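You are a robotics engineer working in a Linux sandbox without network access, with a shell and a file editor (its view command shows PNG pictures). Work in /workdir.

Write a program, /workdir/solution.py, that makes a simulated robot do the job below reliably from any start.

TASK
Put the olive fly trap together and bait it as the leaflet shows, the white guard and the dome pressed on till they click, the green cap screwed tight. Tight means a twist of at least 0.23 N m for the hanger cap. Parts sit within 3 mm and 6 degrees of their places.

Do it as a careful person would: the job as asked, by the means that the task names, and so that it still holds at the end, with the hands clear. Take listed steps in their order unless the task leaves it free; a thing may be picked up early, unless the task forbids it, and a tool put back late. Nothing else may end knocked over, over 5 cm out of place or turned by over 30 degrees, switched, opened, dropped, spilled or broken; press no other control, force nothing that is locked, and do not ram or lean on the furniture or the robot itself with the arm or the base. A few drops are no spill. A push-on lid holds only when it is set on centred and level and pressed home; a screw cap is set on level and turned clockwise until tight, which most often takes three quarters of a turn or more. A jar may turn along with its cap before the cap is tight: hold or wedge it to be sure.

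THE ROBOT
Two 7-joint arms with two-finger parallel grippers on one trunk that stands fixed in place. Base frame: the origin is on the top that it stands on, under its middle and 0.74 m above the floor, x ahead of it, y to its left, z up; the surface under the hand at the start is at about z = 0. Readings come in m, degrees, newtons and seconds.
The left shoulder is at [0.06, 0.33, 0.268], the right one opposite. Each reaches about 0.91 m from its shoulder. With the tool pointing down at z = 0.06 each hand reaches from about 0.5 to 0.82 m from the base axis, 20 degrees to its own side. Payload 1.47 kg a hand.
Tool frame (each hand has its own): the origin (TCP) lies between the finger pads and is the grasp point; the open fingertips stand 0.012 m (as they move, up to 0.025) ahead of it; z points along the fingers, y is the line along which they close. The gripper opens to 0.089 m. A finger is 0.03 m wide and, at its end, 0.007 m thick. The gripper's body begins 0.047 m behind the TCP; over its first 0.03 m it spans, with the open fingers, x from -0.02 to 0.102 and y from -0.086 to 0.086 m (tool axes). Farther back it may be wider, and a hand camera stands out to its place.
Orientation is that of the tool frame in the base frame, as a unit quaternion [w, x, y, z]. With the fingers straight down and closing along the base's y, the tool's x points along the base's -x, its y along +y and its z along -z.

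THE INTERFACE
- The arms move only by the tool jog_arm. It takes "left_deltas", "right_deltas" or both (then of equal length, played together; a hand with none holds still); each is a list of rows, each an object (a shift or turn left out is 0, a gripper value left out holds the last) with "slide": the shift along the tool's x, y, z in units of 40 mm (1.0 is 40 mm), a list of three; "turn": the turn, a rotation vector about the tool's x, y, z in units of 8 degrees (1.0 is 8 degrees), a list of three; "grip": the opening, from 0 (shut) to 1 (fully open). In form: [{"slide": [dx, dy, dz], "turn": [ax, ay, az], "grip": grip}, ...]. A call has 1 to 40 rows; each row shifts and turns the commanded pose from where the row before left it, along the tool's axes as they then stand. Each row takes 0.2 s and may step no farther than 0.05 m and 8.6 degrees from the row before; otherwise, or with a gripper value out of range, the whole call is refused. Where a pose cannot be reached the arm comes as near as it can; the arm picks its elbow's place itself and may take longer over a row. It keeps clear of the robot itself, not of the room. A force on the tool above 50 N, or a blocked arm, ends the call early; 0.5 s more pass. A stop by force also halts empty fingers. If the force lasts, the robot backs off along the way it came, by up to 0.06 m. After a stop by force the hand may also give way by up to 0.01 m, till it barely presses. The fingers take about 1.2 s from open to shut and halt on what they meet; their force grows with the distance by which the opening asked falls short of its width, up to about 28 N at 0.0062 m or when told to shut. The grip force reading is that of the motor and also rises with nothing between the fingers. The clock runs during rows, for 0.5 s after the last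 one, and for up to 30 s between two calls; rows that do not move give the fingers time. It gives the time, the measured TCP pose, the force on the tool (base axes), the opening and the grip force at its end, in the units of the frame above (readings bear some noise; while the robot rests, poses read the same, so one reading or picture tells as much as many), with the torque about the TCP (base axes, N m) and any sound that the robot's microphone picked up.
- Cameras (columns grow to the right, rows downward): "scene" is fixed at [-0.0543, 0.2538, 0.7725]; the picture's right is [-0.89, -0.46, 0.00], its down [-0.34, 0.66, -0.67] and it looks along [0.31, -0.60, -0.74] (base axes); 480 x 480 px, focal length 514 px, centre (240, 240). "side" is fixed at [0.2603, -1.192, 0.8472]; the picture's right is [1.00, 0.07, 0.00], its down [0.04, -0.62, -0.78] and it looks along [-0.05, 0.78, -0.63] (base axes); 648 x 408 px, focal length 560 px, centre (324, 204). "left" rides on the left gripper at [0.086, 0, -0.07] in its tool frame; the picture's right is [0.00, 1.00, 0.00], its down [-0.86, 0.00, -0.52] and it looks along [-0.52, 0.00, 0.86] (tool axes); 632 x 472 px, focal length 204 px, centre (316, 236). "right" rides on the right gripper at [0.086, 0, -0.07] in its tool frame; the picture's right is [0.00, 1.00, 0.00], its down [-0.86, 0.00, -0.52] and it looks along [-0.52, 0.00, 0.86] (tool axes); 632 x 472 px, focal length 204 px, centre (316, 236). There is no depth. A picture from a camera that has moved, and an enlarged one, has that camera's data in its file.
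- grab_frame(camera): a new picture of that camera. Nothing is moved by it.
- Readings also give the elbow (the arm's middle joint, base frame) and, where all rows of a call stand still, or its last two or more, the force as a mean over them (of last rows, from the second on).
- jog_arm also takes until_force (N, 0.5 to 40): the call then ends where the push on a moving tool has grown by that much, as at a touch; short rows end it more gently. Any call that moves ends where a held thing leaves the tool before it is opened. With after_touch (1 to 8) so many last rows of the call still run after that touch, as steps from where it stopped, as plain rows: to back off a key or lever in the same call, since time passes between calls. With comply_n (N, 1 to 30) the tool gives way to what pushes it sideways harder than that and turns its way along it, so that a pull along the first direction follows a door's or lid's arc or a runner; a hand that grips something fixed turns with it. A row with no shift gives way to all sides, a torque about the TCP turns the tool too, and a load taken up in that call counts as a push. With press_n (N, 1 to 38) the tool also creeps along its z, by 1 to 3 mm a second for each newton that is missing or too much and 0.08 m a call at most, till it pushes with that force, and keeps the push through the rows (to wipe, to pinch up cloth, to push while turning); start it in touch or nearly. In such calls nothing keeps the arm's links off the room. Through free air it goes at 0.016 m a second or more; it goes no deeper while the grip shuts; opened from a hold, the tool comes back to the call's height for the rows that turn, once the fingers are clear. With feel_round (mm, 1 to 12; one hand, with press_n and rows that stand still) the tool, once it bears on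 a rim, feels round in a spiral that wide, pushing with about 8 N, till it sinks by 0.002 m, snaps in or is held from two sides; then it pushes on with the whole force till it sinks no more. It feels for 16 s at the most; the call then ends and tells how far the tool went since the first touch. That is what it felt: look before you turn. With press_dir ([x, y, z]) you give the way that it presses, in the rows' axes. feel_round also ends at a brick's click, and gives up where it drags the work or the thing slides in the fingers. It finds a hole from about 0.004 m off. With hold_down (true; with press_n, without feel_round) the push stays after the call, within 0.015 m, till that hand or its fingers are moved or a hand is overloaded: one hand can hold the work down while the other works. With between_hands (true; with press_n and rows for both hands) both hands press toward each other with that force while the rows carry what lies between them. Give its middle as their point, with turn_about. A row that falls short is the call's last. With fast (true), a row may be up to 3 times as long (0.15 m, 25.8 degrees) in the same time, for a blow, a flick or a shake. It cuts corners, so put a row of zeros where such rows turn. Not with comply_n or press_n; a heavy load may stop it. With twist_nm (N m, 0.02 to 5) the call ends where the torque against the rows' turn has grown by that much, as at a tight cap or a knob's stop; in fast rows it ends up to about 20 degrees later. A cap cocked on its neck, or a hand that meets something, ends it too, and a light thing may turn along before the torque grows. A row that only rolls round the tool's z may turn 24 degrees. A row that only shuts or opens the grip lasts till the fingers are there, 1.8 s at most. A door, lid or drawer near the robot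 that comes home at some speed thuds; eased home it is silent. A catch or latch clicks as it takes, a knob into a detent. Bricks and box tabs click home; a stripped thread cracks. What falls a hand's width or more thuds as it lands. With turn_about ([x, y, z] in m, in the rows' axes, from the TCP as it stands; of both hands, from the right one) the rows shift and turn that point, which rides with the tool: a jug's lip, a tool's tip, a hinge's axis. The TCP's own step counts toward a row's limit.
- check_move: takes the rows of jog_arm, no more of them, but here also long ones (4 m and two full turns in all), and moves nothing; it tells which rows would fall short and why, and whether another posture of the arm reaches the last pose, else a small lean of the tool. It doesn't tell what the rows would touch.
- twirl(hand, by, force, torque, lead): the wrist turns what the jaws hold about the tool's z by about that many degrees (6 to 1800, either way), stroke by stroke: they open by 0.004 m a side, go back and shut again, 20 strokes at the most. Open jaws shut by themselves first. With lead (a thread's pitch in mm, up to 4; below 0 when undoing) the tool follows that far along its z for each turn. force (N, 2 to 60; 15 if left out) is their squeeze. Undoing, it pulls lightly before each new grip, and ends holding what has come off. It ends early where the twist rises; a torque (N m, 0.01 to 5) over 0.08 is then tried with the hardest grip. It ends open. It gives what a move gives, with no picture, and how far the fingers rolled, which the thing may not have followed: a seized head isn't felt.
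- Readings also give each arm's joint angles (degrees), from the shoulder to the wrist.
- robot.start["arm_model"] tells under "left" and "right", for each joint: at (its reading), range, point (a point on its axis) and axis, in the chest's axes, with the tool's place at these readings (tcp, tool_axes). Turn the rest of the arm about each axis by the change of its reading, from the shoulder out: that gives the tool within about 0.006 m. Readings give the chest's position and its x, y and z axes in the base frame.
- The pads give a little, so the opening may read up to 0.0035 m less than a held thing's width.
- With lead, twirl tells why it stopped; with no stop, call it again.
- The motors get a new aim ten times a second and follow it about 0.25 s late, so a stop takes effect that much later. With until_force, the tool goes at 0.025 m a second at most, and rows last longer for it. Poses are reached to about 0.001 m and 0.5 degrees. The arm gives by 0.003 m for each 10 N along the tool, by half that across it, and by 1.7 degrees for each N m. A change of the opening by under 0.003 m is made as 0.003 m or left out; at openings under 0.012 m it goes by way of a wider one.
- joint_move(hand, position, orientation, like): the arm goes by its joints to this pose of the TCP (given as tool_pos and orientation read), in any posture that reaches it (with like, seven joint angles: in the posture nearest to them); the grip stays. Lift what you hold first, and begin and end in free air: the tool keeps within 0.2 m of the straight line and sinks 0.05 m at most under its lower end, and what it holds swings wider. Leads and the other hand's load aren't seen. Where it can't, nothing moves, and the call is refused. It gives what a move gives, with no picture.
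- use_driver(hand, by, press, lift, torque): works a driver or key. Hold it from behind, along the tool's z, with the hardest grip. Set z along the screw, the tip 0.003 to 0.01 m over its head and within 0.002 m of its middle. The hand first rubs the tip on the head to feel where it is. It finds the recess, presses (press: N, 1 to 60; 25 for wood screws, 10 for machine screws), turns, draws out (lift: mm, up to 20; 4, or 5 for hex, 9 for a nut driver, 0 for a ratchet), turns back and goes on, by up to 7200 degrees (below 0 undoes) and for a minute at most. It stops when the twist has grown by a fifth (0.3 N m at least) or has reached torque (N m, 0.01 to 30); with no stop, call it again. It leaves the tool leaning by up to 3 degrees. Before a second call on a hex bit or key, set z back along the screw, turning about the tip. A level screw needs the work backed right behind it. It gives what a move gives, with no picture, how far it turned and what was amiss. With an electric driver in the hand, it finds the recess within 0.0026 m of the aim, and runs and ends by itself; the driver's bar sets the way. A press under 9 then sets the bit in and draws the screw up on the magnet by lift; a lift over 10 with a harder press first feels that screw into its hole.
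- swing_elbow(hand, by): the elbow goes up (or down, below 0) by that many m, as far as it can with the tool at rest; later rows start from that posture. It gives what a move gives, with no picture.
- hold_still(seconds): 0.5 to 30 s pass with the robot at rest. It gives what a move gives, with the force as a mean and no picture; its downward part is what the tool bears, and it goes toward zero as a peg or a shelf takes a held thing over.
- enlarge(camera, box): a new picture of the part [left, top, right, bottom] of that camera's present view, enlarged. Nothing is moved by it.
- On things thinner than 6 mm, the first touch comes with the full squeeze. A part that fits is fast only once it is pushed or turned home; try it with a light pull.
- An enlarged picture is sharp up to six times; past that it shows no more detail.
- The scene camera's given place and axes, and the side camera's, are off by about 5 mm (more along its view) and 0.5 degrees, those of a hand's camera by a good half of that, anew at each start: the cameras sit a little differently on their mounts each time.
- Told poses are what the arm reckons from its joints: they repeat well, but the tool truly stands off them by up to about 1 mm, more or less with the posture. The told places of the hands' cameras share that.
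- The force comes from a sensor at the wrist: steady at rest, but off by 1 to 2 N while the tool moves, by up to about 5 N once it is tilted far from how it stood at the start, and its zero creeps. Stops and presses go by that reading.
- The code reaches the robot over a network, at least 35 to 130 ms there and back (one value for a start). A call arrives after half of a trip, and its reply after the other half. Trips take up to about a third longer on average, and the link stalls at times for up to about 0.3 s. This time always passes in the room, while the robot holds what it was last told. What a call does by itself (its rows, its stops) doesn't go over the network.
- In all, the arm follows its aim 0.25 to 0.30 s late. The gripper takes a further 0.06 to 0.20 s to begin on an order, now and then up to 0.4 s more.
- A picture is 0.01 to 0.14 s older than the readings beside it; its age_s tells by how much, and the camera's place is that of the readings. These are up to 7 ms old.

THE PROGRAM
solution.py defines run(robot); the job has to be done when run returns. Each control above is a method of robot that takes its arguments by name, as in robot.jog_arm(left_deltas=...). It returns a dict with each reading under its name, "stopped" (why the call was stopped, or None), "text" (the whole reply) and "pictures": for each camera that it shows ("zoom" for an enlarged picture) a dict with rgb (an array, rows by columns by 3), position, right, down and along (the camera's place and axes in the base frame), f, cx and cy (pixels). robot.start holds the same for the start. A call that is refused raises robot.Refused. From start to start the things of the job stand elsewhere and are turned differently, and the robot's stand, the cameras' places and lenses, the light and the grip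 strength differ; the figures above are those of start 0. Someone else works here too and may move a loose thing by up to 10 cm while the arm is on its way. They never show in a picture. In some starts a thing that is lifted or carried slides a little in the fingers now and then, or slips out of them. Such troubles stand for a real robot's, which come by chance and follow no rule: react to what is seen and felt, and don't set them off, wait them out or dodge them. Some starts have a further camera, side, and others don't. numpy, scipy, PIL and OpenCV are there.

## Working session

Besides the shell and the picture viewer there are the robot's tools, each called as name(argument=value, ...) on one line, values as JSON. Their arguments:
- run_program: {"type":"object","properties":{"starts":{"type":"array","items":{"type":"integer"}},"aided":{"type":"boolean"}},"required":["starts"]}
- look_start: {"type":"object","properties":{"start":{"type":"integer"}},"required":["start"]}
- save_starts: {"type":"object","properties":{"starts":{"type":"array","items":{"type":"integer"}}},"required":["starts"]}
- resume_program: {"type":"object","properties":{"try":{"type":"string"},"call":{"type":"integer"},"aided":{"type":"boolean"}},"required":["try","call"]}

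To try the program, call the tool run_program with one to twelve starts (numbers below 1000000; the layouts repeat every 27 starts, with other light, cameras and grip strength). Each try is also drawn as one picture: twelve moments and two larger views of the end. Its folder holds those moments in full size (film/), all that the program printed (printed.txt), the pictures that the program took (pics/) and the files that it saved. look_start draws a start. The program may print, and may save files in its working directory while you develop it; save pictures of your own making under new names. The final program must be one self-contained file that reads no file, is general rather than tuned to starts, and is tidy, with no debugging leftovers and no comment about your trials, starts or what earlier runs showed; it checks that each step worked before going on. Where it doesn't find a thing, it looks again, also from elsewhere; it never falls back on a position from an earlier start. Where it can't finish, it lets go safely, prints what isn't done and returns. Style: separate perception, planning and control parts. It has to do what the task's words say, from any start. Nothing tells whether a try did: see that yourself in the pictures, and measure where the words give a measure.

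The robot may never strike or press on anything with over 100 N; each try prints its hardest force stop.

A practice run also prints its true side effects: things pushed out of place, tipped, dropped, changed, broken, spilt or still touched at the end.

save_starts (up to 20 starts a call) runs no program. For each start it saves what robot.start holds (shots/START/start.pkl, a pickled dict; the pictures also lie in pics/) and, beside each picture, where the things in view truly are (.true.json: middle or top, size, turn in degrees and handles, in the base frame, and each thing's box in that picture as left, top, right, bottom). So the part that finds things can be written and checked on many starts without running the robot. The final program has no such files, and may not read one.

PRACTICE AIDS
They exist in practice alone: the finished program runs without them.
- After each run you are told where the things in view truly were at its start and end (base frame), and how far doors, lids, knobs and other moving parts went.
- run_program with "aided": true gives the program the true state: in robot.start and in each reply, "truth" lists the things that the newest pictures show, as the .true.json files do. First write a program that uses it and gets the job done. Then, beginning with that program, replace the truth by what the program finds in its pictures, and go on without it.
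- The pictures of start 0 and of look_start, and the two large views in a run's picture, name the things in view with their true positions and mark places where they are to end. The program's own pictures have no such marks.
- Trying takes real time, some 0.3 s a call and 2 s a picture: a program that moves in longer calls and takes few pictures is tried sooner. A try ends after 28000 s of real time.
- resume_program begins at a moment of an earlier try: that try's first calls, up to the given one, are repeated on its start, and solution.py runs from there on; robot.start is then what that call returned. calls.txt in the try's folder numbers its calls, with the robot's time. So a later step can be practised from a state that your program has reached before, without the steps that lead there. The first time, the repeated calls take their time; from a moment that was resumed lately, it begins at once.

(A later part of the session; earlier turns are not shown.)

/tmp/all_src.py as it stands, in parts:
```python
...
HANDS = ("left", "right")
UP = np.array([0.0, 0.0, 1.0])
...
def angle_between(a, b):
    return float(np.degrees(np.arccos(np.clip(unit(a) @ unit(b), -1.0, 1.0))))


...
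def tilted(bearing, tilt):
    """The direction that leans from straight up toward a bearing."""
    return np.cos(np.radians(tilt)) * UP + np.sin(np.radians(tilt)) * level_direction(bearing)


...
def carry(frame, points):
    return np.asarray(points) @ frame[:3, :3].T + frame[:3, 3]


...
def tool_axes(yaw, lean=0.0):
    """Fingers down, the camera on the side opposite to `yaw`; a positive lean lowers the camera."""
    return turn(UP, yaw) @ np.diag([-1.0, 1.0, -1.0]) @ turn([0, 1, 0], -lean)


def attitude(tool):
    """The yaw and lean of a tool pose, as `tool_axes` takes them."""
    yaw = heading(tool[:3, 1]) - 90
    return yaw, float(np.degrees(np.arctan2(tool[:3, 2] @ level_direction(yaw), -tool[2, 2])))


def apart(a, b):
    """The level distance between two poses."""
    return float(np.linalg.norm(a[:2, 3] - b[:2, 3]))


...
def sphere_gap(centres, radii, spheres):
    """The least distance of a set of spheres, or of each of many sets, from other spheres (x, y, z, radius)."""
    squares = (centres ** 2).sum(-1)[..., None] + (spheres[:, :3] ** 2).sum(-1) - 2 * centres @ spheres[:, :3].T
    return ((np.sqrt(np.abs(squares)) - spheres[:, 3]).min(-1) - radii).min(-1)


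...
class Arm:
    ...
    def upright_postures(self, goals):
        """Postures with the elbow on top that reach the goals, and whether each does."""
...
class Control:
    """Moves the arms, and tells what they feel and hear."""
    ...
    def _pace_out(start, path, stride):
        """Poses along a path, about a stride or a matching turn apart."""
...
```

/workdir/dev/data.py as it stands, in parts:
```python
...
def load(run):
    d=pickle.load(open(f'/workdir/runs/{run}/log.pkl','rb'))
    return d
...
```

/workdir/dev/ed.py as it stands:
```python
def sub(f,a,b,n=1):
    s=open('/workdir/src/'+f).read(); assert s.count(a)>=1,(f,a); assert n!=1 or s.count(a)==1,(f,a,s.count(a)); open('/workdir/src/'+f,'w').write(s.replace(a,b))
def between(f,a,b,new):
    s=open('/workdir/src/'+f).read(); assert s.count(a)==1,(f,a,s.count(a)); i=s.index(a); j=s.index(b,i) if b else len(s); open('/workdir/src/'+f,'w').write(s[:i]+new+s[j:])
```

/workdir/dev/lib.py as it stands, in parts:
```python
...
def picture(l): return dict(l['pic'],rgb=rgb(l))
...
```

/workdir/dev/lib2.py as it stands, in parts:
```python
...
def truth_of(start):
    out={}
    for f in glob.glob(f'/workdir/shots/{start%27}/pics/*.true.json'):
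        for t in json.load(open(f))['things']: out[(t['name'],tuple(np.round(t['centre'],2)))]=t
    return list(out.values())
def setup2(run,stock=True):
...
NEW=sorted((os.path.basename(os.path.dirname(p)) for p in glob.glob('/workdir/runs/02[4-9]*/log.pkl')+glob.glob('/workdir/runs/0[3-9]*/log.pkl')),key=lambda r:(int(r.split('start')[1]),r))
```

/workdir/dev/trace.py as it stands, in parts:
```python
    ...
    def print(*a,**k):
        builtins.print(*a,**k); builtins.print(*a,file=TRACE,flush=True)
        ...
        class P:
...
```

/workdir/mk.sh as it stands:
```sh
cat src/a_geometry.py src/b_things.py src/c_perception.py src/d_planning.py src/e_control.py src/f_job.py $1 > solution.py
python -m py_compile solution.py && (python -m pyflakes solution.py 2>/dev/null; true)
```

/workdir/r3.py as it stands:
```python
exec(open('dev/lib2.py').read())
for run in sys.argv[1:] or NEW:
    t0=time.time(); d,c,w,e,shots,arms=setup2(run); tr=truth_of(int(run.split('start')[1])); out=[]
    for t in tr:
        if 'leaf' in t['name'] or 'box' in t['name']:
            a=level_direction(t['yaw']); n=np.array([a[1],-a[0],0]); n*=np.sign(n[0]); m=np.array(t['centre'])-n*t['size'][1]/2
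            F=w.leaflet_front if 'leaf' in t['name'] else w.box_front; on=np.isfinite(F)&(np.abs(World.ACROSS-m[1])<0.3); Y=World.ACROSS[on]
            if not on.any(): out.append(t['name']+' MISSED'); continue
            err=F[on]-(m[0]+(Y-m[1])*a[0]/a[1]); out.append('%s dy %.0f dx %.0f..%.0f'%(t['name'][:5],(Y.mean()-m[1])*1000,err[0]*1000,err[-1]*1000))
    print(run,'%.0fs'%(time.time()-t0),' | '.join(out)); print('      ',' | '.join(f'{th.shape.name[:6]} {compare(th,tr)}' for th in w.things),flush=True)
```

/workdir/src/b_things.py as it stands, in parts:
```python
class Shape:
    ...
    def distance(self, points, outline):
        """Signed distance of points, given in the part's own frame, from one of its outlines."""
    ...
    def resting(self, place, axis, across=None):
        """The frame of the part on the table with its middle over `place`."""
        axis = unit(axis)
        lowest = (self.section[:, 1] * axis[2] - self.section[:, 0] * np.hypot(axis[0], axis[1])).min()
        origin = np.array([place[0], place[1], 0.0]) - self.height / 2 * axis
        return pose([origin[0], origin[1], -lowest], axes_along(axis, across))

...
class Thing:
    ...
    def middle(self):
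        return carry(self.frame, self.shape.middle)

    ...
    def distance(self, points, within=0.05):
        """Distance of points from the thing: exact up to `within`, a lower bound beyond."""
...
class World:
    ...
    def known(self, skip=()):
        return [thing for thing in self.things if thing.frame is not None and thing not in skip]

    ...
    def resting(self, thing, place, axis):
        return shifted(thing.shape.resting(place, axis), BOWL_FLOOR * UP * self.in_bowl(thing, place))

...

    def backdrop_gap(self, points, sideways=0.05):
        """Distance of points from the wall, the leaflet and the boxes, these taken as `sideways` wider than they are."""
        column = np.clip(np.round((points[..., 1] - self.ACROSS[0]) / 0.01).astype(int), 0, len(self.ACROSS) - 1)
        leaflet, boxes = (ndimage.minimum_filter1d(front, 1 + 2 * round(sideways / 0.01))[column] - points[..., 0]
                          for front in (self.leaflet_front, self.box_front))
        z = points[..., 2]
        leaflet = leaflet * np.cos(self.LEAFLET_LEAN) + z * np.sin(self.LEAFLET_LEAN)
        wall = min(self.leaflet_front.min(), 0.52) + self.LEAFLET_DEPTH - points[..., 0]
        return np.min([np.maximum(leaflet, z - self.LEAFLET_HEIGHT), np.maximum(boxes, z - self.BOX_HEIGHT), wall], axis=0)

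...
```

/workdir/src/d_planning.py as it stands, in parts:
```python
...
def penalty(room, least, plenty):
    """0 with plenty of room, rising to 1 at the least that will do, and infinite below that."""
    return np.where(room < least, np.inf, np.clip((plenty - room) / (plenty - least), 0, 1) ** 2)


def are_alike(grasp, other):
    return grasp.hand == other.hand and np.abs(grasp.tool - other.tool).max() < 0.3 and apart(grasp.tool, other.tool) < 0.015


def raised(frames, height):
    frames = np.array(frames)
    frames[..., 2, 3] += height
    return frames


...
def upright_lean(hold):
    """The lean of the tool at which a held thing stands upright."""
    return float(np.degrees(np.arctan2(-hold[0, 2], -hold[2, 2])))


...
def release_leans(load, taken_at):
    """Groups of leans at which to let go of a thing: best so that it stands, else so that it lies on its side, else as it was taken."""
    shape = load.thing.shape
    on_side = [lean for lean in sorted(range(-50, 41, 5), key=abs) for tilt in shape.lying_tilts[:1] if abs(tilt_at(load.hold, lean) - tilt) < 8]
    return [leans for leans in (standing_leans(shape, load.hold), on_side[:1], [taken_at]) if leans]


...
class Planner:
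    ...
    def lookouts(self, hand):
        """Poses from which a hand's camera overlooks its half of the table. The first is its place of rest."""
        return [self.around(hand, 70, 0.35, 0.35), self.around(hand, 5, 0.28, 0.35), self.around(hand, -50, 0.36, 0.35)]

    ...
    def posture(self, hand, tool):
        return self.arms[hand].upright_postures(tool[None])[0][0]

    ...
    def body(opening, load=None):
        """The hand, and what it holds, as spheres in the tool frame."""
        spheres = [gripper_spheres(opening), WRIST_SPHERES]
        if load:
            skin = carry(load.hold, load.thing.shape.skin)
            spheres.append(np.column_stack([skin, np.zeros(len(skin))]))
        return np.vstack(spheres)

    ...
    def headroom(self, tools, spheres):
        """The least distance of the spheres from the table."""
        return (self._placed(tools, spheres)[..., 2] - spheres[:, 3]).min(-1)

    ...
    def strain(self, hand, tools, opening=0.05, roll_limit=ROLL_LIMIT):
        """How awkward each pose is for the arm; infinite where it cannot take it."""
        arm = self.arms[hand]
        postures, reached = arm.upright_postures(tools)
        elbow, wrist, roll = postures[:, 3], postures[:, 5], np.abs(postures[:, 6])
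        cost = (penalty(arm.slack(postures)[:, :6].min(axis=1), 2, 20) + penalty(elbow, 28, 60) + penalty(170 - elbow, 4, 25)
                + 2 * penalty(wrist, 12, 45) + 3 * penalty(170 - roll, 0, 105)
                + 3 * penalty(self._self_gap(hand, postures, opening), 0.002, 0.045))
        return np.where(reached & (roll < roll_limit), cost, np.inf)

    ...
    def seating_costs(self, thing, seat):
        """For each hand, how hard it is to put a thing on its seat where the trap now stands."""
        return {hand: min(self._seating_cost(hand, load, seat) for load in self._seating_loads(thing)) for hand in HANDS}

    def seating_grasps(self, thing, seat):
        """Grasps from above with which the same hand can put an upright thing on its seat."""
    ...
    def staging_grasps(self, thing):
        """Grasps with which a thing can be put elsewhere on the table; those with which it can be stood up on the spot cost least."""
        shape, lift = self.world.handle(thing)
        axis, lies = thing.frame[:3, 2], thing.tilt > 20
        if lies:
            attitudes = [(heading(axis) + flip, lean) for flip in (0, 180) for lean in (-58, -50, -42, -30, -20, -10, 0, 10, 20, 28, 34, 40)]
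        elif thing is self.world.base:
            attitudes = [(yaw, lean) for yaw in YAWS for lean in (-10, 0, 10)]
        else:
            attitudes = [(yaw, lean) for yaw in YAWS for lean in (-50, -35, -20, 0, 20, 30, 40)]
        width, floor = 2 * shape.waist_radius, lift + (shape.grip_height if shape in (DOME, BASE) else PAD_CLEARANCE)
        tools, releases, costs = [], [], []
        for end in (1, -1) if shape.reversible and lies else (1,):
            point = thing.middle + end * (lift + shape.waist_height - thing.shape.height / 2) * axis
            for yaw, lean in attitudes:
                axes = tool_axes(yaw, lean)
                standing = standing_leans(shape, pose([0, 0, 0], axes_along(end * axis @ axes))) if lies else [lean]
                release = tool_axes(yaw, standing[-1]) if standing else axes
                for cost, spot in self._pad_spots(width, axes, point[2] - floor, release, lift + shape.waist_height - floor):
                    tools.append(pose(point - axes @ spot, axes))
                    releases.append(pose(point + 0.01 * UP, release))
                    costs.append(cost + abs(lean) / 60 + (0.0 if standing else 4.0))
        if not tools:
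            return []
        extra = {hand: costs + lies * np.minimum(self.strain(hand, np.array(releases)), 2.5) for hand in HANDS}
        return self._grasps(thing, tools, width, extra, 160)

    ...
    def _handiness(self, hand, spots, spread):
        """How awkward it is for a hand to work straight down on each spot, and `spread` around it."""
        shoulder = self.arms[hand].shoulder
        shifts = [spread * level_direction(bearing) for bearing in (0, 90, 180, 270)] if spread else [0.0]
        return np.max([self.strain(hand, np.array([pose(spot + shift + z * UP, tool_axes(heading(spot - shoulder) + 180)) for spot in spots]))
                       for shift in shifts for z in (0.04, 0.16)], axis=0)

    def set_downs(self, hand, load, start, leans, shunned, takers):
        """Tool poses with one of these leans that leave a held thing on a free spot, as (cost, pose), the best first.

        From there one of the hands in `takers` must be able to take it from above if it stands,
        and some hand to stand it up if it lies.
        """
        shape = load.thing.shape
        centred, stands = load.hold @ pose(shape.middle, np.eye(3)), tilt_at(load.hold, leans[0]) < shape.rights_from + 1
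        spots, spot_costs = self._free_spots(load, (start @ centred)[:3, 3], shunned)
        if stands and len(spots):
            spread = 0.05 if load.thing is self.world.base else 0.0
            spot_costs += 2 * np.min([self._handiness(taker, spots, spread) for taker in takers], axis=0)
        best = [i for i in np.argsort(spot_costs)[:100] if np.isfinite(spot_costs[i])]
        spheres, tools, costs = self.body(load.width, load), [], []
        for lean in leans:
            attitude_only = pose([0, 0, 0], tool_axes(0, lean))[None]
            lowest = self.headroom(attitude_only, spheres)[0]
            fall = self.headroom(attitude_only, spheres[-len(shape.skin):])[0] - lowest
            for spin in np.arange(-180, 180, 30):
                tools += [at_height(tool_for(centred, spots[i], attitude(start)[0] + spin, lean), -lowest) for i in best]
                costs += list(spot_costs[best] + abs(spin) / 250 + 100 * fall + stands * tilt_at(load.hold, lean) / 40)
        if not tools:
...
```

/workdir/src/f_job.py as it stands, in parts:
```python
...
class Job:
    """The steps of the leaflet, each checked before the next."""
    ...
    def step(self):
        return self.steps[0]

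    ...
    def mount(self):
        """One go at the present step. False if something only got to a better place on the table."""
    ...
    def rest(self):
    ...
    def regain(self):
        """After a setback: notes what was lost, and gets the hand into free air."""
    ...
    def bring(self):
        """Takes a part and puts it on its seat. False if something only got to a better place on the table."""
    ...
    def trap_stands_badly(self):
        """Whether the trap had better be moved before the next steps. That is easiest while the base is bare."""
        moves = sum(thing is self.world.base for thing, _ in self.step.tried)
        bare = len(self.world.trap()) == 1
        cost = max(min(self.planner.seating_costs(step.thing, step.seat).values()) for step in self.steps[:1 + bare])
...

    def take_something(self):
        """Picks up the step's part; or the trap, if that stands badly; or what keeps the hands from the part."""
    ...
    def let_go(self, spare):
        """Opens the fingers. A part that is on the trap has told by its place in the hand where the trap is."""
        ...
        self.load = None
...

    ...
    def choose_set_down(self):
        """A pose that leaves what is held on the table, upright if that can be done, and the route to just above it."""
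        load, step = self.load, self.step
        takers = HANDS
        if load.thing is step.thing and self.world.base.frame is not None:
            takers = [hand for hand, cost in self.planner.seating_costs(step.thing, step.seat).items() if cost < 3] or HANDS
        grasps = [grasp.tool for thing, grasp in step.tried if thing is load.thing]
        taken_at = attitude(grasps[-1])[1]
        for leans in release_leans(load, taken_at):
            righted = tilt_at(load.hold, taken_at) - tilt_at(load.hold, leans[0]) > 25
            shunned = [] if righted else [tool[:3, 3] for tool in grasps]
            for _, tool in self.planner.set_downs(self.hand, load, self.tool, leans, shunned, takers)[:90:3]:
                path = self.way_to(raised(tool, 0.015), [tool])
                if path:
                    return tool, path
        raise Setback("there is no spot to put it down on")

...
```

```bash
cd /workdir && cat > dev/sim.py <<'E'
exec(open('/workdir/dev/lib2.py').read())
class SimControl:
    def __init__(s,job,arms):
        s.job=job; s.arms=arms; s.t={h:job.planner.lookouts(h)[0] for h in HANDS}; s.aims=s.t; s.w=dict.fromkeys(HANDS,0.089); s.held=dict.fromkeys(HANDS); s.carried=0
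    def tool(s,h): return s.t[h]
    def opening(s,h): return s.w[h]
    def joints(s,h): return s.job.planner.posture(h,s.t[h])
    def can_follow(s,h,path): return bool(s.arms[h].upright_postures(np.array(path))[1].all())
    def follow(s,h,path,stride=0.022,**k):
        if s.job.load: s.carried+=len(Control._pace_out(s.t[h],path,stride))*0.2
        s.t[h]=path[-1]; return False
    def rise(s,h,z,stride=0): s.t[h]=raised(s.t[h],z)
    def feel_down(s,h,goal,force=4,stride=0):
        j=s.job
        if j.load:
            low=j.planner.headroom(goal[None],j.planner.body(j.load.width,j.load))[0]
            if low<0: s.t[h]=raised(goal,-low); return True
        s.t[h]=goal; return False
    def take_posture(s,h,tool,q): s.t[h]=tool; return True
    def open(s,h,o): s.held[h]=None; s.w[h]=o
    def shut(s,h,w): s.held[h]=s.w[h]=w; return True
class SimEyes:
    def glance(s,*a): return False
    watch=refine=glance
    def hold(s,h,load): return load.hold
    def sits(s,*a): return True
def sim_job(run,upto=0):
    d=load(run)
    class R: start=dict(d['start'],pictures={h:picture(d['log'][0]) for h in HANDS})
    j=Job(R); w=j.world; S=d['stock']; w.leaflet_front,w.box_front=S['leaflet'],S['boxes']
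    f=f'/tmp/stock2_{run}.pkl'
    if not os.path.exists(f):
        _,_,w2,_,_,_=setup2(run); pickle.dump((w2.leaflet_front,w2.box_front,[t.frame for t in w2.things]),open(f,'wb'))
    w.leaflet_front,w.box_front,frames=pickle.load(open(f,'rb'))
    for t,fr in zip(w.things,frames): t.frame=fr
    j.control=SimControl(j,j.planner.arms); j.eyes=SimEyes(); j.story=[]
    pick,release=j.pick,j.release
    def pick2(thing,grasp,path):
        j.story.append('%s %s(%.0f,%.0f t%.0f) l%.0f c%.1f%s'%(grasp.hand[0],thing.shape.name.split()[-1],*thing.middle[:2]*1000,thing.tilt,attitude(grasp.tool)[1],grasp.cost,' END' if abs(grasp.tool[:3,1]@thing.frame[:3,2])>0.7 else '')); return pick(thing,grasp,path)
    def release2():
        th=j.load.thing; j.story[-1]+=' ->l%.0f t%.0f'%(attitude(j.tool)[1],angle_between((j.tool@j.load.hold)[:3,2],UP)); release()
    j.pick,j.release=pick2,release2
    for _ in range(upto): st=j.steps.pop(0); w.mount(st.thing,st.seat)
    return j
def sim_step(j,tries=8):
    fails=0
    for _ in range(tries):
        try:
            if j.bring():
                j.let_go(0.01); j.control.rise(j.hand,0.06); j.steps.pop(0); return True
        except Setback as e:
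            j.story.append('!'+str(e)); j.regain(); fails+=1
            if fails>1: return False
    return False
E
cat > s1.py <<'E'
exec(open('dev/sim.py').read())
for run in sys.argv[1:] or NEW:
    t=time.time(); j=sim_job(run); ok=True
    while j.steps and ok: ok=sim_step(j)
    print(run,'OK' if ok else 'FAIL','%.0fs'%(time.time()-t),'carried %.0f s'%j.control.carried,len(j.story),'picks'); print('    ',' | '.join(s for s in j.story if '->' in s or '!' in s or 'cap' in s),flush=True)
E
python s1.py
```

```text
024_start0 OK 38s carried 35 s 10 picks
     r tablet(201,-392 t0) l30 c2.1 ->l30 t0 | l tablet(156,-183 t0) l20 c1.1 ->l20 t0 | r cap(241,-486 t90) l34 c3.1 ->l-26 t30 | r cap(330,-671 t0) l0 c0.5
024_start1 OK 42s carried 42 s 10 picks
     r tablet(232,264 t0) l20 c0.9 ->l20 t0 | l tablet(304,482 t0) l20 c0.6 ->l20 t0 | l cap(254,-222 t90) l10 c2.7 ->l-50 t30 | l cap(317,-243 t0) l0 c0.1
025_start2 FAIL 33s carried 0 s 2 picks
     !no hand can take it where it is | !no hand can take it where it is
025_start3 OK 38s carried 26 s 9 picks
     r dome(218,-324 t0) l40 c1.2 ->l40 t0 | l cap(81,-66 t90) l10 c3.9 ->l-50 t30 | l cap(317,-223 t0) l0 c0.0
025_start4 OK 38s carried 29 s 10 picks
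     r tablet(204,100 t0) l0 c0.2 ->l0 t0 | l cage(145,-273 t0) l40 c1.4 ->l40 t0 | r cap(378,-481 t90) l-20 c2.2 ->l40 t30 | l cap(347,-297 t0) l0 c0.0
025_start5 OK 34s carried 31 s 10 picks
     r cage(226,315 t0) l30 c0.5 ->l30 t0 | r cap(267,-373 t90) l40 c4.8 ->l35 t95 | r cap(370,-440 t90) l-20 c1.6 ->l40 t30 | l cap(345,-281 t0) l0 c0.0
025_start6 FAIL 118s carried 18 s 10 picks
     l tablet(271,363 t0) l40 c0.9 ->l40 t0 | r tablet(110,149 t0) l20 c2.2 ->l20 t0 | r guard(208,372 t0) l40 c1.7 ->l40 t0 | !there is no spot to put it down on | !there is no spot to put it down on
025_start7 FAIL 63s carried 40 s 17 picks
     l base(156,-137 t0) l0 c1.3 ->l0 t0 | l guard(369,-311 t0) l-20 c1.4 ->l-20 t0 | r dome(206,-448 t0) l30 c1.1 ->l30 t0 | r cap(375,-527 t90) l10 c3.3 ->l5 t85 | r cap(340,-640 t90) l10 c2.7 ->l5 t85 | r cap(280,-730 t90) l10 c2.7 ->l5 t85 | r cap(190,-730 t90) l10 c2.7 ->l5 t85 | r cap(100,-730 t90) l10 c2.7 ->l5 t85 | r cap(160,-640 t90) l10 c2.7 ->l5 t85 | r cap(250,-610 t90) l10 c2.7 ->l5 t85 | l base(250,-100 t0) l0 c0.1 ->l0 t0
025_start8 OK 34s carried 39 s 11 picks
     l base(264,-255 t0) l10 c1.5 ->l10 t0 | r guard(114,-229 t0) l40 c2.8 ->l40 t0 | r dome(240,-437 t0) l20 c1.0 ->l20 t0 | r cap(436,-444 t90) l-30 c3.0 ->l40 t20 | l cap(345,-285 t0) l0 c0.0
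025_start9 OK 34s carried 51 s 11 picks
     l base(300,-259 t0) l0 c1.1 ->l0 t0 | l tablet(137,-221 t0) l40 c1.5 ->l40 t0 | r dome(257,-426 t0) l20 c0.9 ->l20 t0 | r cap(189,-624 t90) l-20 c1.8 ->l40 t30 | r cap(270,-723 t0) l0 c0.2
025_start10 OK 41s carried 32 s 10 picks
     r tablet(240,273 t0) l30 c0.7 ->l30 t0 | r tablet(239,354 t0) l30 c0.9 ->l30 t0 | l cap(202,-301 t90) l34 c3.2 ->l-26 t30 | l cap(331,-226 t0) l0 c0.3
025_start11 OK 40s carried 56 s 12 picks
     l base(222,-219 t0) l0 c1.9 ->l0 t0 | l tablet(29,-89 t0) l40 c2.6 ->l40 t0 | l guard(52,-179 t0) l40 c2.1 ->l40 t0 | r dome(281,-415 t0) l20 c0.8 ->l20 t0 | r cap(24,-452 t90) l40 c3.7 ->l-20 t30 | r cap(285,191 t0) l0 c0.2
Still running in the background as job /tmp/bash_jobs.1000/e9d696ef6427 (pid 6784).
```

```bash
cd /workdir; tail -5 /tmp/bash_jobs.1000/e9d696ef6427/stdout; cat /tmp/bash_jobs.1000/e9d696ef6427/rc; uptime; ps aux --sort=-%cpu | head -5 | cut -c1-150
```

```text
     l base(222,-219 t0) l0 c1.9 ->l0 t0 | l tablet(29,-89 t0) l40 c2.6 ->l40 t0 | l guard(52,-179 t0) l40 c2.1 ->l40 t0 | r dome(281,-415 t0) l20 c0.8 ->l20 t0 | r cap(24,-452 t90) l40 c3.7 ->l-20 t30 | r cap(285,191 t0) l0 c0.2
025_start12 OK 38s carried 30 s 11 picks
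     l tablet(223,354 t0) l40 c1.1 ->l40 t0 | r guard(162,192 t0) l20 c1.6 ->l20 t0 | l cap(192,-206 t90) l28 c4.5 ->l25 t93 | l cap(220,-110 t90) l-20 c1.0 ->l40 t30 | l cap(260,-171 t0) l0 c0.4
025_start13 OK 42s carried 49 s 11 picks
     l base(236,-215 t0) l10 c1.5 ->l10 t0 | l tablet(323,-340 t0) l-20 c0.6 ->l-20 t0 | r dome(165,-468 t0) l40 c1.2 ->l40 t0 | r cap(292,-403 t90) l40 c3.2 ->l-20 t30 | l cap(364,-172 t0) l0 c0.2
0
 05:29:16 up 18:40,  0 users,  load average: 0.00, 0.00, 0.00
USER       PID %CPU %MEM    VSZ   RSS TTY      STAT START   TIME COMMAND
root         1  0.2  0.3  66208 14116 ?        S<Ll Jan02   2:40 /process_api --firecracker-init --addr 0.0.0.0:2024 --max-ws-buffer-size 32768 --bloc
root        15  0.0  0.0      0     0 ?        I    Jan02   0:05 [rcu_preempt]
root      5330  0.0  0.0      0     0 ?        I    02:42   0:00 [kworker/0:2-virtio_vsock]
```

```bash
cd /workdir && cat > s2.py <<'E'
exec(open('dev/sim.py').read())
np.set_printoptions(precision=3,suppress=True,linewidth=160)
j=sim_job('025_start2'); w=j.world
print([(t.shape.name,t.middle.round(3).tolist(),round(t.tilt)) for t in w.things], w.midline, w.leaflet_front.min())
for _ in range(2): sim_step(j)
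print(j.story, j.step.shape.name)
th=j.step.thing; P=j.planner
print(P.seating_costs(th,j.step.seat)); print([(g.hand,round(g.cost,2),np.round(attitude(g.tool))) for g in P.seating_grasps(th,j.step.seat)[:5]])
G=P.staging_grasps(th); print(len(G),[(g.hand,round(g.cost,2),np.round(attitude(g.tool))) for g in G[:5]])
E
python s2.py; grep -v "^ *[0-9.]* [lr] " runs/025_start2/trace.txt | grep -n guard | head -5 | cut -c1-200;  grep "shut<pick" runs/025_start2/trace.txt | cut -c1-150
```

```text
[('base', [0.215, -0.051, 0.021], 0), ('dome', [0.276, -0.248, 0.054], 0), ('hanger cap', [0.242, -0.41, 0.025], 90), ('lure cage', [0.291, 0.179, 0.023], 0), ('scent lure', [0.385, -0.046, 0.026], 0), ('bee guard', [0.343, 0.048, 0.007], 0), ('tablet', [0.056, -0.232, 0.01], 0), ('tablet', [0.443, 0.183, 0.01], 0)] -0.11999999999999922 0.47000000000000014
['!no hand can take it where it is', '!no hand can take it where it is', '!no hand can take it where it is', '!no hand can take it where it is'] tablet
{'left': np.float64(0.1719718484883197), 'right': np.float64(0.8440339735609061)}
[]
1 [('left', np.float64(6.56), array([-60.,  20.]))]
1:     #6 take_stock  -> None  base at [214.0, -51.0, 21.0] tilt 0 h -31; dome at [276.0, -248.0, 54.0] tilt 0 h 0; hanger cap at [243.0, -408.0, 25.0] tilt 90 h -145; lure cage at [291.0, 181.0, 23.0
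21:     #24 watch bee guard -> False  bee guard [0.3, -0.1, 0.0] turn 0
22:     #25 refine bee guard -> None  bee guard [-0.0, 0.2, 0.0] turn 0
23:     #26 hold bee guard -> same  
25:     #28 sits bee guard -> True  base [0.4, 0.7, 0.0] turn 0
    66.1 r shut<pick<take_something     p[55.4, -221.6, 32.1] y -90 l 30 w20.5 F[-1.0, -0.8, 0.0] Tz0.07 q3 -1 q6 55 q7 1  
   101.8 l shut<pick<take_something     p[371.8, -114.9, 37.4] y  60 l  0 w20.5 F[0.1, -0.2, -0.1] Tz0.00 q3 3 q6 40 q7 -64  
   138.4 r shut<pick<take_something     p[437.8, 184.7, 37.6] y -15 l  0 w20.0 F[0.2, 0.2, -0.1] Tz0.00 q3 3 q6 52 q7 -110  
   180.3 r shut<pick<take_something     p[343.9, 48.5, 27.8] y -75 l  0 w42.1 F[0.3, 0.3, 0.6] Tz0.01 q3 2 q6 32 q7 -51  
   213.8 r shut<pick<take_something     p[277.3, -248.9, 115.5] y-105 l -0 w39.6 F[0.3, 0.5, 0.4] Tz0.01 q3 -1 q6 50 q7 -54  
   258.2 r shut<pick<take_something     p[226.8, 225.0, 63.4] y-165 l  0 w26.0 F[0.7, 0.5, 0.4] Tz-0.01 q3 -8 q6 47 q7 54  
   292.5 l shut<pick<take_something     p[384.2, -45.5, 58.7] y-225 l  0 w16.3 F[-0.1, -0.5, 0.1] Tz0.00 q3 2 q6 38 q7 5  
   323.9 r shut<pick<take_something     p[247.2, -406.2, 32.7] y-145 l 28 w49.9 F[0.8, -0.1, -0.1] Tz-0.05 q3 -2 q6 48 q7 -21  
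   350.8 r shut<pick<take_something     p[325.6, -480.0, 30.9] y  60 l 34 w49.9 F[1.4, 1.2, 1.0] Tz0.05 q3 -2 q6 46 q7 32  
```

```bash
cd /workdir && cat > s3.py <<'E'
exec(open('dev/lib2.py').read())
np.set_printoptions(precision=3,suppress=True,linewidth=160)
rows=[]
for run in NEW:
    d=load(run)
    for l in d['log']:
        h=l['hand']; rows.append((l['joints'][h][3],run,l['tag'],l['joints'][h].round(),l['tools'][h][:3,3].round(3),np.round(attitude(l['tools'][h]))))
for r in sorted(rows,key=lambda r:-r[0])[:14]: print(*r)
E
python s3.py; cat runs/026_start5/printed.txt | cut -c1-260 | head -20
```

```text
178.8 025_start7 refine [-39. -59.   0. 179.   0.  60.  37.] [ 0.207 -0.447  0.115] [-255.   -0.]
176.5 025_start10 refine [ 43. -23.   2. 176.   2.  26.  -1.] [ 0.224 -0.166  0.038] [-135.    0.]
176.3 025_start10 refine [  1. -22.  -3. 176.  -2.  26.   0.] [0.293 0.336 0.038] [-180.    0.]
176.1 025_start11 refine [ 86. -31.   4. 176.   4.  35.  26.] [0.067 0.1   0.064] [-240.   -0.]
175.3 025_start10 watch [ 43. -33.   2. 175.   2.  38.  -1.] [ 0.224 -0.168  0.073] [-135.    0.]
175.3 025_start11 refine [ 33. -32.   0. 175.   1.  47.   3.] [ 0.216 -0.225  0.061] [-150.   10.]
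174.8 025_start10 watch [  1. -33.  -3. 175.  -2.  38.   0.] [0.293 0.336 0.073] [-180.    0.]
174.3 024_start0 refine [-24. -21.  -1. 174.   1.  46.   3.] [ 0.202 -0.393  0.031] [-210.   20.]
174.3 025_start13 refine [ 36. -30.   1. 174.  -8.  44. -32.] [ 0.232 -0.222  0.061] [-105.   10.]
174.0 025_start7 watch [-39. -63.   0. 174.  -0.  69.  36.] [ 0.206 -0.448  0.15 ] [-255.   -0.]
173.6 025_start2 watch [ 92. -30.  -1. 174.  -0.  67.   2.] [ 0.056 -0.224  0.067] [-90.  30.]
173.5 025_start11 watch [ 86. -39.   4. 174.   3.  46.  26.] [0.067 0.1   0.098] [-240.    0.]
172.6 025_start11 watch [ 34. -40.   0. 173.   1.  58.   3.] [ 0.216 -0.224  0.095] [-150.   10.]
172.5 024_start0 watch [-25. -30.  -1. 172.   1.  58.   4.] [ 0.203 -0.393  0.066] [-210.   20.]
start [395.  -82.5 151.5] [-150.  -56.] [-92.  -3. 138. 172.  16. -51.   0.] [0.0971, -0.2769, 0.559] stopped in row 4 (right hand): the arm was blocked (arm near the robot's body); the commanded pose is now the measured one []
up True
back True
0 True
45 True
90 True
135 True
180 True
225 True
270 True
315 True
time: 337.7
left_tool_pos: [0.1796, 0.6591, 0.3498]
left_orientation: [0.001, 0.819, 0.573, -0.002]
left_force: [0.2, -0.1, 0.1]
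left_ft_torque: [0.03, 0.03, 0.01]
left_width: 0.0481
left_grasp_force: 0.0
left_joint angles: [-67.4, -24.5, -2.0, 120.6, -0.9, 84.1, 0.9]
left_elbow: [0.0299, 0.263, 0.5561]
```

```bash
cd /workdir && python - <<'E'
exec(open('dev/ed.py').read())
sub('d_planning.py',' + penalty(170 - elbow, 4, 25)','')
E
cat > s1.py <<'E'
exec(open('dev/sim.py').read())
from multiprocessing import Pool
def one(run):
    t=time.time(); j=sim_job(run); ok=True
    while j.steps and ok: ok=sim_step(j)
    return '%s %s %.0fs carried %.0f s, %d picks\n    %s'%(run,'OK' if ok else 'FAIL',time.time()-t,j.control.carried,len(j.story),' | '.join(s for s in j.story if '->' in s or '!' in s or 'cap' in s))
with Pool(2) as p:
    for r in p.imap(one,sys.argv[1:] or NEW): print(r,flush=True)
E
OMP_NUM_THREADS=1 OPENBLAS_NUM_THREADS=1 python s1.py
```

```text
024_start0 OK 11s carried 36 s, 10 picks
    r tablet(201,-392 t0) l20 c1.0 ->l20 t0 | r tablet(156,-183 t0) l20 c0.9 ->l20 t0 | r cap(241,-486 t90) l20 c2.8 ->l-40 t30 | r cap(330,169 t0) l0 c0.0
024_start1 OK 8s carried 36 s, 9 picks
    l tablet(232,264 t0) l20 c0.7 ->l20 t0 | l cap(254,-222 t90) l10 c2.7 ->l-50 t30 | l cap(317,-243 t0) l0 c0.0
025_start2 OK 9s carried 33 s, 10 picks
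    r tablet(56,-232 t0) l30 c3.8 ->l15 t15 | r cap(242,-410 t90) l34 c4.6 ->l30 t94 | r cap(280,-510 t90) l-20 c1.4 ->l40 t30 | l cap(318,-234 t0) l0 c0.0
025_start3 OK 6s carried 26 s, 9 picks
    r dome(218,-324 t0) l20 c0.8 ->l20 t0 | l cap(81,-66 t90) l10 c3.9 ->l-50 t30 | l cap(317,-223 t0) l0 c0.0
025_start4 OK 5s carried 26 s, 9 picks
    l cage(145,-273 t0) l40 c1.4 ->l40 t0 | r cap(378,-481 t90) l-20 c1.7 ->l40 t30 | l cap(342,-280 t0) l0 c0.0
025_start5 OK 8s carried 32 s, 10 picks
    l cage(226,315 t0) l20 c0.5 ->l20 t0 | r cap(267,-373 t90) l28 c4.5 ->l25 t93 | r cap(340,-440 t90) l-20 c1.4 ->l40 t30 | l cap(345,-281 t0) l0 c0.0
025_start6 OK 25s carried 42 s, 13 picks
    l tablet(271,363 t0) l20 c0.6 ->l20 t0 | l tablet(110,149 t0) l20 c1.6 ->l20 t0 | l guard(208,372 t0) l30 c1.4 ->l30 t0 | l cage(102,205 t0) l40 c4.2 ->l40 t0 | l lure(53,200 t0) l40 c0.9 ->l40 t0 | l cap(159,-182 t90) l34 c2.0 ->l-26 t30 | l cap(300,-169 t0) l0 c0.1
025_start7 FAIL 26s carried 42 s, 15 picks
    l base(156,-137 t0) l0 c1.3 ->l0 t0 | r cap(375,-527 t90) l10 c3.3 ->l5 t85 | r cap(340,-640 t90) l10 c2.7 ->l5 t85 | r cap(280,-730 t90) l10 c2.7 ->l5 t85 | r cap(190,-730 t90) l10 c2.7 ->l5 t85 | r cap(100,-730 t90) l10 c2.7 ->l5 t85 | r cap(100,-640 t90) l10 c2.7 ->l5 t85 | r cap(190,-580 t90) l10 c2.7 ->l5 t85 | l base(310,170 t0) l0 c0.1 ->l0 t0
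025_start8 OK 9s carried 43 s, 10 picks
    r base(264,-255 t0) l10 c1.5 ->l10 t0 | r guard(114,-229 t0) l40 c2.2 ->l40 t0 | r cap(436,-444 t90) l-30 c2.8 ->l40 t20 | l cap(345,-285 t0) l0 c0.0
025_start9 OK 8s carried 47 s, 10 picks
    l base(300,-259 t0) l0 c1.1 ->l0 t0 | r tablet(137,-221 t0) l30 c1.1 ->l30 t0 | r cap(189,-624 t90) l-20 c1.6 ->l40 t30 | r cap(270,-723 t0) l0 c0.2
025_start10 OK 11s carried 34 s, 10 picks
    l tablet(240,273 t0) l20 c0.7 ->l20 t0 | l tablet(239,354 t0) l20 c0.7 ->l20 t0 | r cap(202,-301 t90) l34 c3.1 ->l-26 t30 | l cap(336,-299 t0) l0 c0.1
025_start11 OK 13s carried 41 s, 11 picks
    r base(222,-219 t0) l10 c1.8 ->l10 t0 | l tablet(29,-89 t0) l40 c2.6 ->l40 t0 | r guard(52,-179 t0) l30 c1.7 ->l30 t0 | r cap(24,-452 t90) l34 c3.2 ->l-26 t30 | r cap(255,-571 t0) l0 c0.4
025_start12 OK 12s carried 38 s, 11 picks
    l tablet(223,354 t0) l30 c0.7 ->l30 t0 | r guard(162,192 t0) l20 c1.6 ->l20 t0 | l cap(192,-206 t90) l28 c4.5 ->l25 t93 | r cap(250,-110 t90) l-20 c1.4 ->l40 t30 | l cap(288,-176 t0) l0 c0.0
025_start13 OK 6s carried 49 s, 10 picks
    l base(236,-215 t0) l10 c1.5 ->l10 t0 | r dome(165,-468 t0) l20 c0.7 ->l20 t0 | r cap(292,-403 t90) l-20 c2.2 ->l40 t30 | l cap(339,-260 t0) l0 c0.0
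```

```bash
cd /workdir && python - <<'E'
exec(open('dev/ed.py').read())
P='d_planning.py'; J='f_job.py'
sub(P,'''[self._handiness(taker, spots, spread) for taker in takers]''','''[self._handiness(taker, spots, spread) + 1.5 * (taker not in takers) for taker in HANDS]''')
sub(P,'''        From there one of the hands in `takers` must be able to take it from above if it stands,
        and some hand to stand it up if it lies.''','''        From there some hand must be able to go on with it: to stand it up if it lies, and else
        to take it from above, which is best done by one of the `takers`.''')
between(P,'def are_alike(','def raised(','''def likeness(grasp, other):
    """1 for a grasp that repeats another, less if only the hand and its lean are the same."""
    if grasp.hand != other.hand or abs(attitude(grasp.tool)[1] - attitude(other.tool)[1]) > 5:
        return 0.0
    return 1.0 if np.abs(grasp.tool - other.tool).max() < 0.3 and apart(grasp.tool, other.tool) < 0.015 else 0.3


''')
sub(J,'are_alike(grasp, other)','likeness(grasp, other)')
sub(J,''' if cost < 3] or HANDS''',''' if cost < 3]''')
E
OMP_NUM_THREADS=1 OPENBLAS_NUM_THREADS=1 python s1.py 025_start7 025_start6
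cat > s4.py <<'E'
exec(open('dev/sim.py').read())
from multiprocessing import Pool
# a part lands somewhere (often against the backdrop); can the step still be done?
K=int(sys.argv[1]); N=int(sys.argv[2]); mode=sys.argv[3]
def one(seed):
    rng=np.random.default_rng(seed); run=NEW[seed%14]; j=sim_job(run); w=j.world
    if j.trap_stands_badly(): j.bring(); j.rest(); j.story.clear()
    for _ in range(K): st=j.steps.pop(0); w.mount(st.thing,st.seat)
    th=j.step.thing; sh=th.shape
    for _ in range(2000):
        y=w.midline+rng.uniform(-.5,.5); col=int(round((y-w.ACROSS[0])/.01))
        if mode=='back':
            front=min(w.leaflet_front[col],w.box_front[col])
            if not np.isfinite(front): continue
            x=front-sh.radius*(0.65 if w.leaflet_front[col]<w.box_front[col] else 1)-rng.uniform(0,0.01); b=rng.choice([90,270])+rng.normal(0,12); tilt=sh.lying_tilts[0]
        else: x=rng.uniform(0.05,0.47); b=rng.uniform(0,360); tilt=rng.choice([0,*sh.lying_tilts,*sh.lying_tilts[:1]])
        f=sh.resting([x,y],tilted(b,tilt)); th.frame=None; P=carry(f,sh.skin)
        if min(o.distance(P).min() for o in w.known())>0.001 and sphere_gap(P,0,w.stand)>0.001 and w.backdrop_gap(P,0).min()>-0.004: break
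    th.frame=f; t=time.time(); ok=sim_step(j)
    return ok,len(j.story),'%d %s (%.0f,%.0f) dy %.0f b%.0f t%.0f %.0fs: %s'%(seed,run[4:],x*1000,y*1000,(y-w.midline)*1000,b,tilt,time.time()-t,' | '.join(j.story))
with Pool(2) as p:
    R=p.map(one,range(N),1)
print(sum(r[0] for r in R),'of',N,np.bincount([r[1] for r in R if r[0]]))
for r in R:
    if not r[0] or r[1]>4: print(r[2][:420])
E
OMP_NUM_THREADS=1 OPENBLAS_NUM_THREADS=1 python s4.py 6 42 back
```

```text
025_start7 OK 13s carried 47 s, 10 picks
    l base(156,-137 t0) l0 c1.3 ->l0 t0 | r cap(375,-527 t90) l10 c3.3 ->l5 t85 | r cap(340,-640 t90) l20 c2.8 ->l-40 t30 | r cap(373,-720 t0) l0 c0.1
025_start6 OK 25s carried 42 s, 13 picks
    l tablet(271,363 t0) l20 c0.6 ->l20 t0 | l tablet(110,149 t0) l20 c1.6 ->l20 t0 | l guard(208,372 t0) l30 c1.4 ->l30 t0 | l cage(102,205 t0) l40 c4.2 ->l40 t0 | l lure(53,200 t0) l40 c0.9 ->l40 t0 | l cap(159,-182 t90) l34 c2.0 ->l-26 t30 | l cap(300,-169 t0) l0 c0.1
37 of 42 [ 0  0  0 37]
8 start8 (474,-453) dy -173 b86 t90 0s: !no hand can take it where it is | !no hand can take it where it is
15 start1 (452,363) dy 193 b79 t90 2s: l base(357,279 t0) l0 c0.1 ->l0 t0 | !no hand can take it where it is | !no hand can take it where it is
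22 start8 (482,-414) dy -134 b263 t90 0s: !no hand can take it where it is | !no hand can take it where it is
27 start13 (500,-12) dy 198 b257 t90 0s: !no hand can take it where it is | !no hand can take it where it is
35 start7 (477,-442) dy -162 b279 t90 0s: !no hand can take it where it is | !no hand can take it where it is
```

```bash
cd /workdir && python r3.py 2>&1 | grep "^0" | cut -c1-200; python - <<'E'
exec(open('dev/lib2.py').read())
for s in (1,8,13):
    for t in truth_of(s):
        if 'leaf' in t['name'] or 'box' in t['name']: print(s,t['name'],t['centre'],t['size'],t['yaw'])
E
cat > s2.py <<'E'
exec(open('dev/sim.py').read())
np.set_printoptions(precision=3,suppress=True,linewidth=160)
j=sim_job('025_start7'); w=j.world
for _ in range(6): sim_step(j)
j.take_something(); print(j.story[-1]); P=j.planner; L=release_leans(j.load,10); print(L,upright_lean(j.load.hold),j.load.hold[:3,3])
S=P.set_downs(j.hand,j.load,j.tool,L[0],[],['right']); print(len(S),[(round(c,2),t[:3,3],np.round(attitude(t))) for c,t in S[:5]])
E
python s2.py
```

```text
024_start0 25s fly t dy -9 dx -4..2 | right dy -6 dx 14..5
024_start1 29s fly t dy -1 dx -0..2 | left  dy 6 dx -1..1 | right dy -6 dx 6..4
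025_start2 27s fly t dy -1 dx 3..3
025_start3 33s fly t dy -4 dx 1..1 | right dy 4 dx 6..4
025_start4 30s fly t dy -5 dx -1..-0 | left  dy 6 dx 4..6
025_start5 30s fly t dy 4 dx 5..1 | left  dy -4 dx 4..6
025_start6 35s fly t dy 9 dx -1..3 | left  dy -4 dx -1..1
025_start7 32s fly t dy -2 dx 1..1 | right dy -6 dx 9..0 | left  dy 6 dx 4..6
025_start8 29s fly t dy -6 dx -0..-0 | left  dy 6 dx 4..6 | right dy -6 dx 9..0
025_start9 28s fly t dy -4 dx -5..-2 | right dy -6 dx 1..-1 | left  dy -4 dx -1..1
025_start10 32s fly t dy -9 dx 3..2 | left  dy 6 dx 4..6
025_start11 30s fly t dy -4 dx -4..-1 | right dy 4 dx 1..-1
025_start12 32s fly t dy -1 dx -5..2 | left  dy 6 dx 4..6
025_start13 30s fly t dy -3 dx -2..4 | right dy -6 dx 2..7 | left  dy 6 dx 4..6
1 fly trap leaflet [0.59, 0.181, 0.133] [0.42, 0.193, 0.265] -84.0
1 left harvest box [0.59, 0.64, 0.038] [0.36, 0.22, 0.075] -92.0
1 right harvest box [0.59, -0.24, 0.038] [0.36, 0.22, 0.075] -88.0
8 fly trap leaflet [0.597, -0.274, 0.133] [0.42, 0.193, 0.265] -90.0
8 left harvest box [0.59, 0.19, 0.038] [0.36, 0.22, 0.075] -92.0
8 right harvest box [0.59, -0.69, 0.038] [0.36, 0.22, 0.075] -88.0
13 fly trap leaflet [0.59, -0.217, 0.133] [0.42, 0.193, 0.265] -96.0
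13 right harvest box [0.59, -0.64, 0.038] [0.36, 0.22, 0.075] -88.0
13 left harvest box [0.59, 0.24, 0.038] [0.36, 0.22, 0.075] -92.0
r cap(375,-527 t90) l10 c3.3
[[np.float64(-58.0), np.float64(-50.0)], [5], [10]] -80.0 [-0.028  0.     0.015]
0 []
```

```bash
cd /workdir && python - <<'E'
exec(open('dev/ed.py').read())
P='d_planning.py'; J='f_job.py'
sub('b_things.py','sideways=0.05','sideways=0.02')
sub(P,'''        best = [i for i in np.argsort(spot_costs)[:100] if np.isfinite(spot_costs[i])]
''','''        order = [i for i in np.argsort(spot_costs) if np.isfinite(spot_costs[i])]
        best = order[:60] + order[60::3]
''')
sub(P,'''                release = tool_axes(yaw, standing[-1]) if standing else axes
''','''                release = tool_axes(yaw, standing[-1]) if standing else axes
                outlook = lies * penalty(standing[-1], -60, -25) if standing else 4.0
''')
sub(P,'costs.append(cost + abs(lean) / 60 + (0.0 if standing else 4.0))','costs.append(cost + abs(lean) / 60 + outlook)')
E
export OMP_NUM_THREADS=1 OPENBLAS_NUM_THREADS=1; python s1.py | grep -o "^0.*\|. cap(.*" ; python s4.py 6 70 back
```

```text
024_start0 OK 11s carried 32 s, 10 picks
r cap(241,-486 t90) l28 c3.0 ->l-32 t30 | r cap(360,-671 t0) l0 c0.2
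024_start1 OK 8s carried 32 s, 9 picks
l cap(254,-222 t90) l28 c3.0 ->l-32 t30 | l cap(300,-187 t0) l0 c0.0
025_start2 OK 10s carried 32 s, 10 picks
r cap(242,-410 t90) l34 c4.6 ->l30 t94 | r cap(280,-510 t90) l-20 c1.4 ->l40 t30 | l cap(318,-234 t0) l0 c0.0
025_start3 OK 6s carried 26 s, 9 picks
l cap(81,-66 t90) l10 c4.4 ->l-50 t30 | l cap(317,-223 t0) l0 c0.0
025_start4 OK 6s carried 27 s, 9 picks
r cap(378,-481 t90) l-20 c1.7 ->l40 t30 | l cap(347,-297 t0) l0 c0.0
025_start5 OK 9s carried 30 s, 10 picks
r cap(267,-373 t90) l28 c4.5 ->l25 t93 | r cap(340,-440 t90) l-20 c1.4 ->l40 t30 | l cap(345,-281 t0) l0 c0.0
025_start6 OK 27s carried 42 s, 13 picks
l cap(159,-182 t90) l34 c2.0 ->l-26 t30 | l cap(300,-169 t0) l0 c0.1
025_start7 OK 11s carried 41 s, 9 picks
r cap(375,-527 t90) l-20 c3.6 ->l40 t30 | l cap(337,-270 t0) l0 c0.0
025_start8 OK 10s carried 43 s, 10 picks
r cap(436,-444 t90) l-30 c2.7 ->l40 t20 | l cap(345,-285 t0) l0 c0.0
025_start9 OK 8s carried 47 s, 10 picks
r cap(189,-624 t90) l-20 c1.6 ->l40 t30 | r cap(270,-723 t0) l0 c0.2
025_start10 OK 13s carried 33 s, 10 picks
r cap(202,-301 t90) l34 c3.1 ->l-26 t30 | l cap(336,-299 t0) l0 c0.1
025_start11 OK 15s carried 41 s, 11 picks
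r cap(24,-452 t90) l34 c3.2 ->l-26 t30 | r cap(255,-571 t0) l0 c0.4
025_start12 OK 12s carried 38 s, 11 picks
l cap(192,-206 t90) l28 c4.5 ->l25 t93 | r cap(250,-110 t90) l-20 c1.4 ->l40 t30 | l cap(288,-176 t0) l0 c0.0
025_start13 OK 7s carried 49 s, 10 picks
r cap(292,-403 t90) l-20 c2.2 ->l40 t30 | l cap(339,-260 t0) l0 c0.0
65 of 70 [ 0  0  0 64  1]
8 start8 (474,-453) dy -173 b86 t90 0s: !no hand can take it where it is | !no hand can take it where it is
15 start1 (452,363) dy 193 b79 t90 2s: l base(357,279 t0) l0 c0.1 ->l0 t0 | !no hand can take it where it is | !no hand can take it where it is
22 start8 (482,-414) dy -134 b263 t90 0s: !no hand can take it where it is | !no hand can take it where it is
43 start1 (463,322) dy 152 b259 t90 2s: l base(357,279 t0) l0 c0.1 ->l0 t0 | !no hand can take it where it is | !no hand can take it where it is
49 start7 (472,-417) dy -137 b72 t90 0s: !no hand can take it where it is | !no hand can take it where it is
```

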